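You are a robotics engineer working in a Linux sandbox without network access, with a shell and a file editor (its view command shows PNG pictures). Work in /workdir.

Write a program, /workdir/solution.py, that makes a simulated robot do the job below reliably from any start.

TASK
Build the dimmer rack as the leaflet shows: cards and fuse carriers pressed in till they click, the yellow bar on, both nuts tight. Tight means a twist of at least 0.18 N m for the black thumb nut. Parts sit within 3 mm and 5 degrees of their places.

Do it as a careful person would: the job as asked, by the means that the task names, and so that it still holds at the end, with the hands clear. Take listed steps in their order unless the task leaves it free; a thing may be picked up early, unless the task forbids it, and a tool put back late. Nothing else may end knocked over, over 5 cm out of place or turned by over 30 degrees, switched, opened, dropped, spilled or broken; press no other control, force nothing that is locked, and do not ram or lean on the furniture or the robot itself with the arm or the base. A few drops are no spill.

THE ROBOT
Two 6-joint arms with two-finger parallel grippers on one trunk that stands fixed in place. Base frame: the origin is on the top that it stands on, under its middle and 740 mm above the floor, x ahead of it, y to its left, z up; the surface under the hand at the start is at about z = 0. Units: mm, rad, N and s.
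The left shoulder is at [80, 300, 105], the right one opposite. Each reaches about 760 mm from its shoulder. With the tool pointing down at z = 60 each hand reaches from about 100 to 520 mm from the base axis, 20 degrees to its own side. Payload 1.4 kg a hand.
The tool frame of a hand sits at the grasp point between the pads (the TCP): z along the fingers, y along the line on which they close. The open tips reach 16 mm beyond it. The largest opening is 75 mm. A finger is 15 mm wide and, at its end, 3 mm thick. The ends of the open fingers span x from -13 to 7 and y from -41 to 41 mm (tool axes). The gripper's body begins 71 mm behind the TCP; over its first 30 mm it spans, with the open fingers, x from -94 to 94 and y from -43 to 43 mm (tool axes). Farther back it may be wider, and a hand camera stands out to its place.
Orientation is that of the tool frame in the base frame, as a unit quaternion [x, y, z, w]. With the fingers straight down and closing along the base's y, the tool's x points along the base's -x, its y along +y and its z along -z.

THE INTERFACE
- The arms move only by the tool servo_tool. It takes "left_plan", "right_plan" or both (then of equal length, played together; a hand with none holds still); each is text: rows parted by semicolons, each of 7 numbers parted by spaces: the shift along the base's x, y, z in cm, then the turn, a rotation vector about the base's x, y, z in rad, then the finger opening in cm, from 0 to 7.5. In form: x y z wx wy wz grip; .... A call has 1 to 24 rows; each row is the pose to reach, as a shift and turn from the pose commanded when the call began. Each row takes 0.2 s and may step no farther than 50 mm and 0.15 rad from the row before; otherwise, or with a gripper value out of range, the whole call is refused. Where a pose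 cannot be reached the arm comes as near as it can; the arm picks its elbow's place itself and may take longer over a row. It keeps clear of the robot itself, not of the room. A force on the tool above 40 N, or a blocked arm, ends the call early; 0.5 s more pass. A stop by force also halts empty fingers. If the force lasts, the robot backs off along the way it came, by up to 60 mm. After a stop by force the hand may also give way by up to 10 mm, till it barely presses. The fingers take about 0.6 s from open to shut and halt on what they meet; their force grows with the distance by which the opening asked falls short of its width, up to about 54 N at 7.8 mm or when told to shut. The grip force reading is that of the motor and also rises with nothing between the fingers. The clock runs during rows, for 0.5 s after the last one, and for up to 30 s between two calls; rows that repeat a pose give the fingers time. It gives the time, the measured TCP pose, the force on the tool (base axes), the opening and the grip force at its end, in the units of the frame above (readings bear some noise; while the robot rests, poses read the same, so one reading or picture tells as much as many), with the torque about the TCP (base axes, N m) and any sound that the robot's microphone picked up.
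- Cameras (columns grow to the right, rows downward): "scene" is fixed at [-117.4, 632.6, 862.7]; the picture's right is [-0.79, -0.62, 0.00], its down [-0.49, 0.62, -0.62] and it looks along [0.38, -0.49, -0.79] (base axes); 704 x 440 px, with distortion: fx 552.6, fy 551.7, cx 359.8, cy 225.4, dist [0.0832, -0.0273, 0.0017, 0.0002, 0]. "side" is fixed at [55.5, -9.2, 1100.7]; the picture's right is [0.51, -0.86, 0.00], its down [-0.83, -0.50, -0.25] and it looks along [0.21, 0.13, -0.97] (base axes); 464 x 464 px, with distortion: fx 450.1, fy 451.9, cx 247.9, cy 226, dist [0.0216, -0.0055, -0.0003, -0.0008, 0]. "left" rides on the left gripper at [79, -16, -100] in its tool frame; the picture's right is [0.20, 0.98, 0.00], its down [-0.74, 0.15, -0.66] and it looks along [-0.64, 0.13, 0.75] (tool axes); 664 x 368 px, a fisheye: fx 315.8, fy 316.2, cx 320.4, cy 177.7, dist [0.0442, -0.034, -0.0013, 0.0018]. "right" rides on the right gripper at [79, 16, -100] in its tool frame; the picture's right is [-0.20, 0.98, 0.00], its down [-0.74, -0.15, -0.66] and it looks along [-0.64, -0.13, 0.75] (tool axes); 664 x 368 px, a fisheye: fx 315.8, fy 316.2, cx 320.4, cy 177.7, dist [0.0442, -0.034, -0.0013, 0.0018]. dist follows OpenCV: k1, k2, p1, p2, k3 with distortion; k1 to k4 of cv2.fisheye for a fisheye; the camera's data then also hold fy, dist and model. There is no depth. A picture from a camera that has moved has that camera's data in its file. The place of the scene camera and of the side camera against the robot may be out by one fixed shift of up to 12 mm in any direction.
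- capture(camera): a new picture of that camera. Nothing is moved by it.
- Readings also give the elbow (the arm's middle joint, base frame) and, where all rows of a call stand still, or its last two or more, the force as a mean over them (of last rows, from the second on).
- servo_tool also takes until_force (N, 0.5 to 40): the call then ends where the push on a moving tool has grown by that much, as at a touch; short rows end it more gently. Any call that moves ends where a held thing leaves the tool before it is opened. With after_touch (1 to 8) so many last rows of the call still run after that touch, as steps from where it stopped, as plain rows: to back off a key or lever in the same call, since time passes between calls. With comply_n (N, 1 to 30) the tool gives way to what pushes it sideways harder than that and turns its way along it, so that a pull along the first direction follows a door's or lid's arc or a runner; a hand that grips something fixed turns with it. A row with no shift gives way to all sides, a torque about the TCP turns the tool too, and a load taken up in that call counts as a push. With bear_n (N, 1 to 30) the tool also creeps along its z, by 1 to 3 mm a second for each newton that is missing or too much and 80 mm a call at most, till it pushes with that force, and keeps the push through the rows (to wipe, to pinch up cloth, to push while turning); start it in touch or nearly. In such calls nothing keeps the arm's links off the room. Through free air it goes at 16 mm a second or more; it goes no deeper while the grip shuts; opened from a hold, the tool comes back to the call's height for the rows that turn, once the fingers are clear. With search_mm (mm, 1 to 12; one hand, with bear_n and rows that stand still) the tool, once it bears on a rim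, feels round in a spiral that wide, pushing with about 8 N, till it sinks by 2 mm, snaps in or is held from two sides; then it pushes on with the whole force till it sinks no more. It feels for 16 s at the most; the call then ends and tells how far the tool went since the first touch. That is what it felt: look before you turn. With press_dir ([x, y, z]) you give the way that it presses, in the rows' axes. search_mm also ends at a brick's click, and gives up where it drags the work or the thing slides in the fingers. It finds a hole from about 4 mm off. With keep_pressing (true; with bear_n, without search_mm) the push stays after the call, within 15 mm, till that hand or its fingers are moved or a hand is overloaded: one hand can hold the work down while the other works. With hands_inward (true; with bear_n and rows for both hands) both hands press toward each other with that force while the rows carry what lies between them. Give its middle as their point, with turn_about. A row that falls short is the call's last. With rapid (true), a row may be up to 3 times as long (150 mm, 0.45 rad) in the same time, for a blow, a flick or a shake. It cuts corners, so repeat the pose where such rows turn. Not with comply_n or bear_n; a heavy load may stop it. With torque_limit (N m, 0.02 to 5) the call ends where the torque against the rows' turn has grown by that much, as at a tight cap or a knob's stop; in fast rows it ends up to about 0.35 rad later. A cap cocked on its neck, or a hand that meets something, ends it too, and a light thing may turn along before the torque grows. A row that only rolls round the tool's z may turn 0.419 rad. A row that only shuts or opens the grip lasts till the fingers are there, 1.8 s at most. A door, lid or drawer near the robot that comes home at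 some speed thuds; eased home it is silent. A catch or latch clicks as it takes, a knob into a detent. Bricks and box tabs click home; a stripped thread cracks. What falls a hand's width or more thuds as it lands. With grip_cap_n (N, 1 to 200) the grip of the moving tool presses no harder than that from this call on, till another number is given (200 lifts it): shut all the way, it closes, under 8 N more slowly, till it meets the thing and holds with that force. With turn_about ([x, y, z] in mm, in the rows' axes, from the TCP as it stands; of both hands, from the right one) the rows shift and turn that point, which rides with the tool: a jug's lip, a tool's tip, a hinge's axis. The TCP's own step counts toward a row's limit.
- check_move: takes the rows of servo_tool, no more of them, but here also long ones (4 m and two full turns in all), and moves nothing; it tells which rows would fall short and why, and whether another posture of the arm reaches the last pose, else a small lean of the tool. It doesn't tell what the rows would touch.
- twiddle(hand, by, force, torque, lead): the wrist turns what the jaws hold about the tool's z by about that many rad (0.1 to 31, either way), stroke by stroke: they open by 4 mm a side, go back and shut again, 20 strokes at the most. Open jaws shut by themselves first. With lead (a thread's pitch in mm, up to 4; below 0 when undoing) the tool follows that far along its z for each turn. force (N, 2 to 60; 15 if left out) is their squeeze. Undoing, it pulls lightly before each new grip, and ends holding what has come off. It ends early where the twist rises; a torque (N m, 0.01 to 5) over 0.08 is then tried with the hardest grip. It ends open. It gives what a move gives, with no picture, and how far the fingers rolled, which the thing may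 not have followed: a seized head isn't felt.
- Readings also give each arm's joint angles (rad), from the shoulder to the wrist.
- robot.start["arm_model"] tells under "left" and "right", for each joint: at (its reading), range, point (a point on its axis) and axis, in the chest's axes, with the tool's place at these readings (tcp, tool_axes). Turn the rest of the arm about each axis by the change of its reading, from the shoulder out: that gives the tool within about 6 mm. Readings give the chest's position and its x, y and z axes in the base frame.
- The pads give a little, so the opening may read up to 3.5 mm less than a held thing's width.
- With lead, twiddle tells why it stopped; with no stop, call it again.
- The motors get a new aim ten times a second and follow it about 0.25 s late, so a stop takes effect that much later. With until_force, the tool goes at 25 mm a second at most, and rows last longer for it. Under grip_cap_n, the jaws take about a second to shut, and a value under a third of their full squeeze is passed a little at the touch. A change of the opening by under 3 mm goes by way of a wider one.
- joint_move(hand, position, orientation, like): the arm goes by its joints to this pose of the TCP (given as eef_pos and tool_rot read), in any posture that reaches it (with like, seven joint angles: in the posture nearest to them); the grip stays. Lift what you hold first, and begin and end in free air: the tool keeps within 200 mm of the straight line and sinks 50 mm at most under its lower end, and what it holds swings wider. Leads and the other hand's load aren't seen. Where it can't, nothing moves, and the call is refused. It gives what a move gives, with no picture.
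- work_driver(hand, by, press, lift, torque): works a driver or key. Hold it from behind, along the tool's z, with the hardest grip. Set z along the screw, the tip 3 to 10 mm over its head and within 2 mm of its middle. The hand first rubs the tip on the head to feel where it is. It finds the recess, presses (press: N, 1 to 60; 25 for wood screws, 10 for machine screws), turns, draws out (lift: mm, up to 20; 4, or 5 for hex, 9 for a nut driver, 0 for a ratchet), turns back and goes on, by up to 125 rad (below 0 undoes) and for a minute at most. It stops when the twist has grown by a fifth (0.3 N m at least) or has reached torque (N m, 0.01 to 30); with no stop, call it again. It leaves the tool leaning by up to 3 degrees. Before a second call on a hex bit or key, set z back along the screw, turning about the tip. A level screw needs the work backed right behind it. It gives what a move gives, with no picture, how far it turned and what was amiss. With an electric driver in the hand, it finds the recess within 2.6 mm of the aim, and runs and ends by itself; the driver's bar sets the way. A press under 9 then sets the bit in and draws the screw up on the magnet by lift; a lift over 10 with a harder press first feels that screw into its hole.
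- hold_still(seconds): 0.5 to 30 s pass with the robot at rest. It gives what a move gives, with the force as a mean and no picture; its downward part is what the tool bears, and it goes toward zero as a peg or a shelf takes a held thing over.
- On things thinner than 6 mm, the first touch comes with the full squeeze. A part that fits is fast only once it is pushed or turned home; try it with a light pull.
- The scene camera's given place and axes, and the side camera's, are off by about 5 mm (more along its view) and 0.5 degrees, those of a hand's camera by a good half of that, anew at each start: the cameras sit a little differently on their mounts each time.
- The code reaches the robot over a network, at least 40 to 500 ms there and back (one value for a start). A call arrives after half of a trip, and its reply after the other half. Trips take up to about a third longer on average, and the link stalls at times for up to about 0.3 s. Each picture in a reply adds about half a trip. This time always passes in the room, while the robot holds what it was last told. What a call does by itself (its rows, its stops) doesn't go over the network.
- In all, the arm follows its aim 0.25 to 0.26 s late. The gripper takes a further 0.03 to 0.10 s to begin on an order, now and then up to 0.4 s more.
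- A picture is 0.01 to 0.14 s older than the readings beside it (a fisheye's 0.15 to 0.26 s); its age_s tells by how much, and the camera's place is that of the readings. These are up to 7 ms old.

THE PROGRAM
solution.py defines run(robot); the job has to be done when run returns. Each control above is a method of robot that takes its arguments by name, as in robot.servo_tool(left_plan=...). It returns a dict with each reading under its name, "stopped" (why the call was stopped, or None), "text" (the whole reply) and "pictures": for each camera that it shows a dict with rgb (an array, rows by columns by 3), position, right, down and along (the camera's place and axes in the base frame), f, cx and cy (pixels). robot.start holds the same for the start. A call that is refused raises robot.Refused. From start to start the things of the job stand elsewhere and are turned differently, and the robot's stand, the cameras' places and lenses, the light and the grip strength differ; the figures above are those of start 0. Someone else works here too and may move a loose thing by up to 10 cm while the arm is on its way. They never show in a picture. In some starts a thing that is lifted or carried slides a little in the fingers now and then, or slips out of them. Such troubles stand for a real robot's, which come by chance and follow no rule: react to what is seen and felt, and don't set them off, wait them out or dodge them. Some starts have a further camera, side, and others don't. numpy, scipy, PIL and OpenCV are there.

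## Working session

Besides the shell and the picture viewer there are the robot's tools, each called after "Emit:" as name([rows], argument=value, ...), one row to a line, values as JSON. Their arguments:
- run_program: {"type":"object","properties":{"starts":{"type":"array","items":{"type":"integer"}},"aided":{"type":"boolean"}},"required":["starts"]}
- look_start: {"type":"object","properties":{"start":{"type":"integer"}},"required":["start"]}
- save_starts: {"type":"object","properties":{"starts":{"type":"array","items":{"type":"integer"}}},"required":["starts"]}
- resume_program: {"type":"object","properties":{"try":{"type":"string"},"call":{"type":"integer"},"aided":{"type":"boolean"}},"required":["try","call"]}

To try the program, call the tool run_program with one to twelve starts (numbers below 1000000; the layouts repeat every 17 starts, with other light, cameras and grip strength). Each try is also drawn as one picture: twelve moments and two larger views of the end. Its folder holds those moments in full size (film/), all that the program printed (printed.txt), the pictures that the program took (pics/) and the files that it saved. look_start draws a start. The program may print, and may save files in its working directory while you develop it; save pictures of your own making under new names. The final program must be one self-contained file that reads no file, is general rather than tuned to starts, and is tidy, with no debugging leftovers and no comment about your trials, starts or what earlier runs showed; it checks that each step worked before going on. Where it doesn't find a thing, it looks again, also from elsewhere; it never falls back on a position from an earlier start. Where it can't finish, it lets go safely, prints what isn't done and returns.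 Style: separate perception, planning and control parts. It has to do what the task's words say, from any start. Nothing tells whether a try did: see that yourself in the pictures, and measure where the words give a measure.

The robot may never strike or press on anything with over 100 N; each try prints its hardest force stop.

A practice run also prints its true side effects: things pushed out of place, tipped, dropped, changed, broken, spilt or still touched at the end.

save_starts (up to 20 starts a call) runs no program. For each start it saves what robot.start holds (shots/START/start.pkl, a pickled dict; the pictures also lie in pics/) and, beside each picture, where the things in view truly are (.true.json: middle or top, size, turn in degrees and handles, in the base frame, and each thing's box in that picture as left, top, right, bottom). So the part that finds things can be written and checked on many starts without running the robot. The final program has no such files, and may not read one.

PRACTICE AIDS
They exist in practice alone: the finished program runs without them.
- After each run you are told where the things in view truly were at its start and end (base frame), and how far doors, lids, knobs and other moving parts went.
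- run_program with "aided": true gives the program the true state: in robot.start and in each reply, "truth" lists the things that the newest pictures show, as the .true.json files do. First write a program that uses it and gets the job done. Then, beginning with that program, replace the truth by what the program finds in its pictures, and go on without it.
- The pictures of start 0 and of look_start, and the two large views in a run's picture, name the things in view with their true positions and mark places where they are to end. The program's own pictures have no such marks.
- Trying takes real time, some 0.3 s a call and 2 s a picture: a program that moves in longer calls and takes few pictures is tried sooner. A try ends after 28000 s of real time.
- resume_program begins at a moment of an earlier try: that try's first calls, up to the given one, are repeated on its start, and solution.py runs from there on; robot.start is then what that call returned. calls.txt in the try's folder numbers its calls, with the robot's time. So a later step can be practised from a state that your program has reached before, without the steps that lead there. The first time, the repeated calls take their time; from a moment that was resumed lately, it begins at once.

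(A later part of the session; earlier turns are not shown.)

```bash
cd /workdir && wc -l src/*.py dev/*.py && cat src/a_base.py src/b_shapes.py
```

```text
   172 src/a_base.py
   248 src/b_shapes.py
   266 src/c_view.py
   162 src/d_calib.py
   176 src/d_find.py
   165 src/e_scene.py
   135 src/f_plan.py
   274 src/f_plan2.py
   148 src/g_control.py
   166 src/h_job.py
   135 src/i_handle.py
   193 src/j_fit.py
   100 src/k_job.py
    84 dev/ba.py
    16 dev/build.py
    30 dev/ex1.py
    24 dev/ex2.py
    16 dev/ex3.py
     8 dev/ex4.py
    15 dev/ex5.py
    26 dev/ex6.py
    27 dev/exlib.py
    66 dev/explore_common.py
    19 dev/fake.py
    28 dev/findtest.py
    17 dev/fits.py
    35 dev/gauge.py
    21 dev/geo.py
    34 dev/geofit.py
    77 dev/hooks.py
    23 dev/kfit.py
    22 dev/layouts.py
     7 dev/load.py
    30 dev/mos.py
    41 dev/mosaic.py
    16 dev/partdata.py
    15 dev/plot.py
    18 dev/point.py
    29 dev/replay.py
    10 dev/sheet.py
    39 dev/train.py
    20 dev/x_nut.py
    15 dev/x_self.py
  3168 total
import functools
import math

import cv2
import numpy as np
from scipy import ndimage
from scipy.sparse.csgraph import dijkstra
from scipy.spatial import ConvexHull
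from scipy.spatial.transform import Rotation

# =====================================================================================
# Geometry helpers (mm, rad; poses are 4 x 4 matrices)
# =====================================================================================

EX, EY, EZ = np.eye(3)
ORIGIN = np.eye(4)
HANDS = ("left", "right")


def other_hand(hand):
    return "right" if hand == "left" else "left"


def unit(v):
    v = np.asarray(v, float)
    return v / np.maximum(np.linalg.norm(v, axis=-1, keepdims=True), 1e-12)


def rot(vector):
    return Rotation.from_rotvec(np.asarray(vector, float)).as_matrix()


def rotvec(matrix):
    return Rotation.from_matrix(matrix).as_rotvec()


def pose(R=np.eye(3), p=(0.0, 0.0, 0.0)):
    R, p = np.asarray(R, float), np.asarray(p, float)
    T = np.zeros(np.broadcast_shapes(R.shape[:-2], p.shape[:-1]) + (4, 4))
    T[..., :3, :3], T[..., :3, 3], T[..., 3, 3] = R, p, 1.0
    return T


def shift(x=0.0, y=0.0, z=0.0):
    return pose(p=(x, y, z))


def spin(axis, angle):
    return pose(rot(np.multiply.outer(angle, axis)))


def inv(T):
    R = np.swapaxes(T[..., :3, :3], -1, -2)
    return pose(R, -(R @ T[..., :3, 3:])[..., 0])


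def apply(T, points):
    """Points (n x 3) moved by a pose, or by each of a stack of poses."""
    points = np.asarray(points, float)
    if points.ndim == 1:
        return T[..., :3, :3] @ points + T[..., :3, 3]
    return points @ np.swapaxes(T[..., :3, :3], -1, -2) + T[..., None, :3, 3]


def moved(T, by):
    """The pose shifted along the axes that it is given in."""
    return pose(T[..., :3, :3], T[..., :3, 3] + by)


def small(step):
    """The pose for a shift and a rotation vector, given as six numbers."""
    step = np.asarray(step, float)
    return pose(rot(step[..., 3:].reshape(-1, 3)).reshape(step.shape[:-1] + (3, 3)), step[..., :3])


def six(T):
    return np.concatenate([T[..., :3, 3], rotvec(T[..., :3, :3].reshape(-1, 3, 3)).reshape(T.shape[:-2] + (3,))], -1)


def frame(z, y_hint):
    """Axes with the given z and a y as near to the hint as can be."""
    z = unit(z)
    x = unit(np.cross(y_hint, z))
    return np.stack([x, np.cross(z, x), np.broadcast_to(z, x.shape)], axis=-1)


def gap_between(A, B):
    """Distance and angle between two poses."""
    cosine = ((A[..., :3, :3] * B[..., :3, :3]).sum(axis=(-1, -2)) - 1) / 2
    return np.linalg.norm(A[..., :3, 3] - B[..., :3, 3], axis=-1), np.arccos(np.clip(cosine, -1, 1))


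def blend(A, B, share):
    turn = rotvec(B[:3, :3] @ A[:3, :3].T)
    share = np.asarray(share, float)
    return pose(rot(np.multiply.outer(share, turn)) @ A[:3, :3],
                A[:3, 3] + np.multiply.outer(share, B[:3, 3] - A[:3, 3]))


# =====================================================================================
# Arm kinematics. Both arms use one convention: yaw, three pitches, wrist yaw, roll.
# =====================================================================================

ARM_BASE = {"left": np.array([60.0, 300.0, 105.0]), "right": np.array([60.0, -300.0, 105.0])}
SHOULDER_OUT, UPPER_ARM, FOREARM, WRIST_LINK = 20.0, 264.0, (245.0, 60.0), 74.0
WRIST_TO_TCP = np.array([44.0, 0.0, 166.3])
TOOL_AT_ZERO = np.array([[0.0, 0.0, 1.0], [0.0, 1.0, 0.0], [-1.0, 0.0, 0.0]])
JOINT_LOW = np.array([-2.5, -1.5359, -1.5359, -1.5359, -1.5359, -2.0595])
JOINT_HIGH = np.array([2.5, 2.0595, 1.4835, 1.5359, 1.5359, 2.0595])


def axis_turn(axis, angle):
    c, s = np.cos(angle), np.sin(angle)
    i, j = (axis + 1) % 3, (axis + 2) % 3
    R = np.zeros(np.shape(angle) + (3, 3))
    R[..., axis, axis], R[..., i, i], R[..., j, j], R[..., i, j], R[..., j, i] = 1.0, c, c, -s, s
    return R


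def arm_chain(hand, q):
    """Shoulder, elbow, forearm end and wrist points, the joint axes and the tool's pose."""
    q = np.asarray(q, float)
    R1 = axis_turn(2, q[..., 0])
    R2 = R1 @ axis_turn(1, q[..., 1])
    R3 = R2 @ axis_turn(1, q[..., 2])
    R4 = R3 @ axis_turn(1, q[..., 3])
    R5 = R4 @ axis_turn(2, q[..., 4])
    tool = R5 @ axis_turn(0, q[..., 5]) @ TOOL_AT_ZERO
    shoulder = ARM_BASE[hand] + SHOULDER_OUT * R1[..., 0]
    elbow = shoulder + UPPER_ARM * R2[..., 2]
    fore = elbow + FOREARM[0] * R3[..., 0] + FOREARM[1] * R3[..., 2]
    wrist = fore + WRIST_LINK * R4[..., 0]
    points = np.stack([shoulder, elbow, fore, wrist], axis=-2)
    axes = np.stack([R1[..., 2], R1[..., 1], R1[..., 1], R1[..., 1], R4[..., 2], R5[..., 0]], axis=-2)
    return points, axes, pose(tool, wrist + tool @ WRIST_TO_TCP)


def forward(hand, q):
    return arm_chain(hand, q)[2]


def inverse(hand, T):
    """Joint angles for tool poses, and their least distance from a joint's end (below 0: out of reach)."""
    R = T[..., :3, :3]
    wrist = T[..., :3, 3] - R @ WRIST_TO_TCP - ARM_BASE[hand]
    yaw = np.arctan2(wrist[..., 1], wrist[..., 0])
    M = axis_turn(2, -yaw) @ R @ TOOL_AT_ZERO.T
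    wrist_yaw = np.arcsin(np.clip(M[..., 1, 0], -1, 1))
    pitch = np.arctan2(-M[..., 2, 0], M[..., 0, 0])
    pitch = np.where(pitch < -2.0, pitch + 2 * math.pi, pitch)
    roll = np.arctan2(-M[..., 1, 2], M[..., 1, 1])
    out = np.hypot(wrist[..., 0], wrist[..., 1]) - SHOULDER_OUT - WRIST_LINK * np.cos(pitch)
    up = wrist[..., 2] + WRIST_LINK * np.sin(pitch)
    span, fore = np.hypot(out, up), math.hypot(*FOREARM)
    cosine = (span ** 2 - UPPER_ARM ** 2 - fore ** 2) / (2 * UPPER_ARM * fore)
    bend = np.arccos(np.clip(cosine, -1, 1))
    shoulder = np.arctan2(out, up) - np.arctan2(fore * np.sin(bend), UPPER_ARM + fore * np.cos(bend))
    elbow = bend - math.atan2(FOREARM[0], FOREARM[1])
    q = np.stack([yaw, shoulder, elbow, pitch - shoulder - elbow, wrist_yaw, roll], axis=-1)
    margin = np.minimum(q - JOINT_LOW, JOINT_HIGH - q).min(axis=-1)
    return q, np.minimum(margin, np.where(cosine > 0.9, 3.0 * (0.96 - cosine), 1.0))


def gravity_torques(hand, q):
    """The torques (N m) with which the arm's own weight loads its joints."""
    points, axes, tool = arm_chain(hand, q)
    shoulder, elbow, fore, wrist = np.moveaxis(points, -2, 0)
    weights = [(11.8, (shoulder + elbow) / 2), (9.8, (elbow + fore) / 2), (3.9, fore), (3.9, wrist),
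               (7.8, apply(tool, (30.0, 0.0, -100.0)))]
    levers = [sum(weight * (at - pivot) for weight, at in weights[first:]) for pivot, first in
              zip((shoulder, shoulder, elbow, fore, wrist, wrist), (0, 0, 1, 3, 4, 4))]
    return (np.cross(np.stack(levers, axis=-2), -EZ) * axes).sum(axis=-1) / 1000


# =====================================================================================
# Shapes of the kit, the bench and the robot, as unions of convex solids.
# The world frame lies on the bench under the middle of the kitting board, x ahead, z up.
# =====================================================================================

BOARD, MAT, GREY, BLACK, BLUE, RED, GREEN, PCB, YELLOW, GOLD, ORANGE, PINK, METAL, HOLE, ANY = range(15)


class Solid:
    """A convex solid. Its corners give its faces and edges; the top face may have a colour of its own."""

    def __init__(self, corners, colour, top=None, round_=False, traced=True):
        self.corners, self.traced = np.asarray(corners, float), traced
        planes = ConvexHull(self.corners).equations
        self.planes = planes[np.sort(np.unique(planes.round(4) + 0.0, axis=0, return_index=True)[1])]
        self.on_face = np.abs(self.corners @ self.planes[:, :3].T + self.planes[:, 3]).T < 1e-3
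        self.colours = np.where(self.planes[:, 2] > 0.99, colour if top is None else top, colour)
        self.edges = []
        for i, j in zip(*np.where(np.triu(self.on_face.astype(int) @ self.on_face.T, 1) == 2)):
            a, b = self.corners[self.on_face[i] & self.on_face[j]]
            smooth = round_ and self.planes[i, :3] @ self.planes[j, :3] > 0.8
            self.edges.append((a, b, self.planes[i, :3], self.planes[j, :3], smooth))

    def surface(self, step, rng):
        """Points spread over the faces: place, normal, colour and the area that each stands for."""
        rows = []
        for plane, on, colour in zip(self.planes, self.on_face, self.colours):
            corners = self.corners[on]
            along = max((corners[k] - corners[k - 1] for k in range(len(corners))), key=np.linalg.norm)
            along = min((b - a for a, b, n1, n2, _ in self.edges if max(n1 @ plane[:3], n2 @ plane[:3]) > 0.999),
                        key=lambda edge: -abs(unit(edge) @ along))
            axes = frame(plane[:3], along)
            flat = corners @ axes
            low, size = flat.min(axis=0), np.ptp(flat, axis=0)
            counts = np.maximum(np.round(size[:2] / step), 1).astype(int)
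            grid = (np.stack(np.meshgrid(*map(np.arange, counts)), -1).reshape(-1, 2)
                    + rng.uniform(0.15, 0.85, (counts.prod(), 2)))
            points = (low + np.c_[grid * size[:2] / counts, np.zeros(len(grid))]) @ axes.T
            inside = (points @ self.planes[:, :3].T + self.planes[:, 3]).max(axis=1) < 1e-2
            rows += [(*p, *plane[:3], colour, size[0] * size[1] / len(grid)) for p in points[inside]]
        return rows


def box(x, y, z, colour, **more):
    return Solid([(a, b, c) for a in x for b in y for c in z], colour, **more)


def cylinder(x, y, radius, z, colour, sides=16, **more):
    angles = np.arange(sides) * 2 * math.pi / sides
    radius *= 2 / (1 + math.cos(math.pi / sides))
    return Solid([(x + radius * math.cos(a), y + radius * math.sin(a), c) for a in angles for c in z],
                 colour, round_=True, **more)


class Body:
    """A rigid thing: its solids, points along its edges, and rays and distances against it."""

    def __init__(self, solids, edge_step=4.0):
        self.solids = solids
        self.planes = np.concatenate([s.planes for s in solids]).astype(np.float32)
        self.colours = np.concatenate([s.colours for s in solids])
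        self.first = np.cumsum([0] + [len(s.planes) for s in solids])
        self.low = np.array([s.corners.min(axis=0) for s in solids])
        self.high = np.array([s.corners.max(axis=0) for s in solids])
        self.corners = np.concatenate([s.corners for s in solids])
        self.middle = (self.low.min(axis=0) + self.high.max(axis=0)) / 2
        self.radius = np.linalg.norm(self.corners - self.middle, axis=1).max()
        rows = np.zeros((0, 13))
        for a, b, n1, n2, smooth in (edge for s in solids if s.traced for edge in s.edges):
            count = max(int(round(np.linalg.norm(b - a) / edge_step)), 1)
            points = a + np.outer((np.arange(count) + 0.5) / count, b - a)
            rows = np.r_[rows, np.c_[points, np.tile(np.r_[unit(b - a), n1, n2, smooth], (count, 1))]]
        rows = rows[self.distance(rows[:, :3] + 0.2 * (rows[:, 6:9] + rows[:, 9:12]), 2.0) > 0]
        self.edge, self.tangent, self.smooth = rows[:, :3], rows[:, 3:6], rows[:, 12] > 0
        self.sides = rows[:, 6:12].reshape(-1, 2, 3)

    def distance(self, points, within=60.0):
        """Signed distance of points from the body (never too large), at most the given bound."""
        flat = np.asarray(points, np.float32).reshape(-1, 3)
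        best = np.full(len(flat), within, np.float32)
        if len(flat):
            x, y, z = np.ascontiguousarray(flat.T)
            low, high = self.low - within, self.high + within
            for k in np.where(((low < flat.max(axis=0)) & (high > flat.min(axis=0))).all(axis=1))[0]:
                near = np.flatnonzero((z < high[k, 2]) & (y > low[k, 1]) & (y < high[k, 1])
                                      & (x > low[k, 0]) & (x < high[k, 0]) & (z > low[k, 2]))
                planes = self.planes[self.first[k]:self.first[k + 1]]
                outside = planes[:, :3] @ flat[near].T + planes[:, 3:]
                if len(planes) == 6:
                    depth = np.linalg.norm(np.maximum(outside, 0), axis=0) + np.minimum(outside.max(axis=0), 0)
                else:
                    depth = outside.max(axis=0)
                best[near] = np.minimum(best[near], depth)
        return best.reshape(np.shape(points)[:-1])

    def cast(self, origin, rays):
        """How far unit rays from one point go till they meet the body, and which face they meet."""
        depth, face = np.full(len(rays), np.inf), np.zeros(len(rays), int)
        rays = np.asarray(rays, np.float32)
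        to_solid = (self.low + self.high) / 2 - origin
        spare = (to_solid ** 2).sum(axis=1) - ((self.high - self.low) ** 2).sum(axis=1) / 4
        aimed = to_solid.astype(np.float32) @ rays.T > np.where(spare > 0, np.sqrt(abs(spare)), -np.inf)[:, None]
        for k in np.where(aimed.any(axis=1))[0]:
            near = np.flatnonzero(aimed[k])
            planes = self.planes[self.first[k]:self.first[k + 1]]
            slope = planes[:, :3] @ rays[near].T + 1e-12
            reach = -(planes[:, :3] @ origin + planes[:, 3])[:, None] / slope
            entry = np.where(slope < 0, reach, -np.inf)
            enters = entry.max(axis=0)
            hit = (enters > 0) & (enters < np.where(slope > 0, reach, np.inf).min(axis=0)) & (enters < depth[near])
            depth[near[hit]], face[near[hit]] = enters[hit], self.first[k] + entry[:, hit].argmax(axis=0)
        return depth, face


class Skin:
    """Points on the outside of a body, and the area that each shows when seen from each of many sides."""

    def __init__(self, body, step, keep=None):
        rng = np.random.default_rng(0)
        rows = np.array([row for solid in body.solids for row in solid.surface(step, rng)])
        rows = rows[body.distance(rows[:, :3] + 0.3 * rows[:, 3:6], 2.0) > 0]
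        rows = np.float32(rows if keep is None else rows[keep(rows[:, :3], rows[:, 3:6], rows[:, 7])])
        self.points, self.normals, self.colours = rows[:, :3], rows[:, 3:6], rows[:, 6].astype(np.int32)
        height, around = np.linspace(-0.995, 0.995, 200), np.arange(200) * 2.39996
        self.sides = np.c_[np.sqrt(1 - height ** 2)[:, None] * np.c_[np.cos(around), np.sin(around)], height]
        eyes = body.middle + 2000 * self.sides
        self.middle, self.areas = body.middle, rows[:, 7] * np.array(
            [body.cast(eye, unit(self.points + 0.3 * self.normals - eye))[0]
             > np.linalg.norm(self.points - eye, axis=1) - 2 for eye in eyes])


SLOT_X, SLOT_Y, SEAT_Z = -24.0, (60.0, 30.0, 0.0, -30.0, -60.0), 22.0
RACK_TOP, GUIDE_TOP = 102.5, 100.0
STUDS, STUD_TOP = ((-68.0, 104.5), (-68.0, -104.5)), 123.0
SOCKETS, SOCKET_TOP = ((-112.0, 50.0), (-112.0, 0.0), (-112.0, -50.0)), 52.0
BOARD_TOP = 8.0
HANDLE, HANDLE_HALF = np.array([10.0, 0.0, 90.0]), np.array([21.7, 5.6, 10.0])


def fixture_solids():
    """The kitting board with its holders, and the rack's case on it."""
    solids = [box((-150, 150), (-380, 380), (0, BOARD_TOP), BLACK, top=BOARD),
              box((-132, 32), (-120, 120), (BOARD_TOP, 19), GREY),
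              box((-130, -80), (-100, 100), (18, 28), GREY),
              box((-80, -76), (-80, 80), (18, GUIDE_TOP), GREY, top=METAL),
              box((28, 32), (-80, 80), (18, GUIDE_TOP), GREY, top=METAL),
              box((-76, 28), (-80, 80), (18, 20), PCB, traced=False)]
    for side in (1, -1):
        solids.append(box((-80, 32), (79.5 * side, 120 * side), (18, RACK_TOP), GREY))
        for x in ((-139, -112), (13, 39)):
            solids.append(box(x, (101 * side, 127 * side), (BOARD_TOP, 14), GREY, traced=False))
    solids += [cylinder(x, y, 2.8, (RACK_TOP, STUD_TOP), METAL, sides=12) for x, y in STUDS]
    solids += [cylinder(x, y, 10.2, (28, SOCKET_TOP), BLACK) for x, y in SOCKETS]
    solids += [box(x, (y + side * 4, y + side * 8), (20, GUIDE_TOP), METAL)
               for y in SLOT_Y for side in (1, -1) for x in ((-76, -70.5), (22.5, 28))]
    solids += [box((x - 6, x + 6), (y - 6.6, y + 6.6), (BOARD_TOP, 44), GREY)
               for y in (310, 250, 190, -190, -250) for x in (45, -55)]
    solids += [box((-134, -106), (y - 4, y + 4), (BOARD_TOP, 22), GREY, traced=False) for y in (182, 322)]
    solids += [cylinder(-115, y, 11, (BOARD_TOP, 32), PINK) for y in (-265, -305, -345)]
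    solids += [cylinder(-115, y, 2.5, (BOARD_TOP, 20), GREY, sides=8, traced=False) for y in (-165, -220)]
    return solids


def card_solids(colour, *components):
    """A card upright: x along its plate, y out of its solder side, z up from the end of its connector."""
    return [box((-50, 50), (-0.9, 0.9), (8, 78), PCB),
            box((-36, 12), (-1.2, 1.2), (0, 8), GOLD),
            box((-56, 56), (-13, 13), (78, 80), colour),
            box(*zip(HANDLE - HANDLE_HALF, HANDLE + HANDLE_HALF), colour),
            *(box(x, (-height, -0.9), z, tint, traced=False) for x, z, height, tint in components)]


FIXTURE = Body(fixture_solids(), edge_step=6.0)
ROOM = Body([box((-425, 425), (-600, 600), (-200, 0), MAT, traced=False),
             box((425, 900), (-1200, 1200), (-200, 1500), ANY, traced=False),
             box((-1200, 900), (-1200, -600), (-200, 1500), ANY, traced=False),
             box((-425, 425), (610, 1400), (-200, 120), ANY, traced=False),
             box((130, 425), (610, 1400), (0, 280), ANY, traced=False)])
LEAFLET = Body([Solid([(x, y, z) for y in (-210, 210) for x, z in ((-96, 0), (96, 0), (96, 265))],
                      ANY, traced=False)])
SHAPES = {
    "power card": Body(card_solids(RED, ((-34, -2), (30, 58), 12.5, BLUE), ((6, 32), (38, 50), 12, BLACK))),
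    "control card": Body(card_solids(GREEN, ((-36, 36), (22, 62), 4, ANY))),
    "triac card": Body(card_solids(BLUE, ((-31, -9), (39, 61), 11, ORANGE), ((-30, -10), (22, 30), 9, YELLOW),
                                   ((7, 33), (35, 60), 11, BLACK))),
    "fuse carrier": Body([cylinder(0, 0, 7.8, (22, 39.9), BLACK), cylinder(0, 0, 6.4, (39.9, 40), ORANGE),
                          cylinder(0, 0, 3.15, (5.5, 22), METAL, sides=12),
                          cylinder(0, 0, 3.15, (0, 5.5), ANY, sides=12, traced=False)], edge_step=2.5),
    "nut": Body([cylinder(0, 0, 12.8, (5, 14.95), BLACK, sides=20), cylinder(0, 0, 7, (0.05, 5), BLACK, sides=12),
                 cylinder(0, 0, 3.3, (0, 15), HOLE, sides=12)], edge_step=2.5),
    "bar": Body([box((-7, 7), (-118, 118), (0, 10), YELLOW)]
                + [cylinder(0, y, 3.5, (-0.05, 10.05), HOLE, sides=12) for _, y in STUDS]),
}
CARDS, ROUND = ("power card", "control card", "triac card"), ("fuse carrier", "nut")
KIT = {"control card": 1, "power card": 1, "triac card": 3, "bar": 1, "fuse carrier": 3, "nut": 2}

# The gripper in the tool's axes. A finger by levels: z, back, front and thickness.
FULL_OPENING, TIP, REACH, PAD_Z = 75.0, 13.0, 14.0, 9.0
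FINGER_LEVELS = np.array([(TIP, -6.5, 6.5, 2.0), (-15, -28.5, 7.8, 6.3), (-44, -54, 9.5, 18), (-66, -92, 13, 30)])
LEFT_MOUNT = pose(frame((-0.643, 0.133, 0.7541), (-0.7385, 0.153, -0.6567)), (79.0, -16.3, -100.4))
MOUNT = {"left": LEFT_MOUNT, "right": np.diag([1, -1, 1, 1.0]) @ LEFT_MOUNT @ np.diag([-1, 1, 1, 1.0])}


def finger_solids(side, out=0.0, grow=0.0, colour=ANY):
    return [Solid([(x, (y + out) * side, z + grow * (z == TIP)) for z, back, front, thick in FINGER_LEVELS[k:k + 2]
                   for x in (back - grow, front + grow) for y in (-grow, thick + grow)], colour, traced=k == 0)
            for k in range(3)]


@functools.cache
def gripper_balls(hand, opening):
    """Balls (x, y, z, radius) that fill the gripper of a hand, or of either one."""
    balls, z = [], REACH - 1.5
    while z > -62:
        back, front, thick = (np.interp(-z, -FINGER_LEVELS[:, 0], FINGER_LEVELS[:, k]) for k in (1, 2, 3))
        radius = max(thick / 2 + 0.3, 1.5)
        count = int(math.ceil((front - back - 2 * radius) / (1.3 * radius + 3))) + 1
        balls += [(x, side * (opening / 2 + radius), z, radius)
                  for x in np.linspace(back + radius, front - radius, count) for side in (1, -1)]
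        z -= 0.8 * radius + 3
    y = MOUNT[hand][1, 3] if hand else 0.0
    balls += [(x, b, -76, 17) for x in (-78, -56, -33, -10) for b in (-33, -11, 11, 33)]
    balls += [(-44, 0, c, 34) for c in (-108, -138, -168)] + [(x, y / 2, -112, 13) for x in (0, 20, 40, 60)]
    return np.array(balls + [(82, y + b, -110, 20) for b in (-7, 7)])


FINGERS = {side: Body(finger_solids(side, grow=0.7)) for side in (1, -1)}
OPEN_FINGERS = Body([s for side in (1, -1) for s in finger_solids(side, FULL_OPENING / 2, colour=BLACK)], 1.5)
PALM = Body([box((-92, 14), (-47, 47), (-90, -58), ANY), box((-78, -10), (-34, 34), (-200, -90), ANY)])
CAMERA_ARM = Body([box((-10, 66), (-20, 20), (-122, -102), ANY), box((62, 100), (-40, 40), (-128, -92), ANY)])
LINKS = [Body([box((-45, 45), (-42, 42), (-42, length + 42), ANY)])
         for length in (UPPER_ARM, math.hypot(*FOREARM), WRIST_LINK, 45.0)]
STAND = Body([cylinder(0, 0, 48, (0, 80), ANY, sides=10), box((-160, 32), (-32, 32), (80, 900), ANY)]
             + [solid for x, y, _ in ARM_BASE.values() for solid in (
                 box((x - 38, x + 38), (y - 102, y + 102), (0, 6), ANY), cylinder(x, y, 42, (0, 135), ANY, sides=10))])


def gripper_things(tool, gap):
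    return [(PALM, tool)] + [(FINGERS[side], tool @ shift(y=side * gap / 2)) for side in (1, -1)]


def link_ends(hand, q):
    """Both ends of each link of the arm, the pitch axis, and the tool's pose."""
    points, axes, tool = arm_chain(hand, q)
    motor = points[..., 3:, :] + 45.0 * axes[..., 4:5, :]
    return points, np.concatenate([points[..., 1:, :], motor], axis=-2), axes[..., 1, :], tool
```

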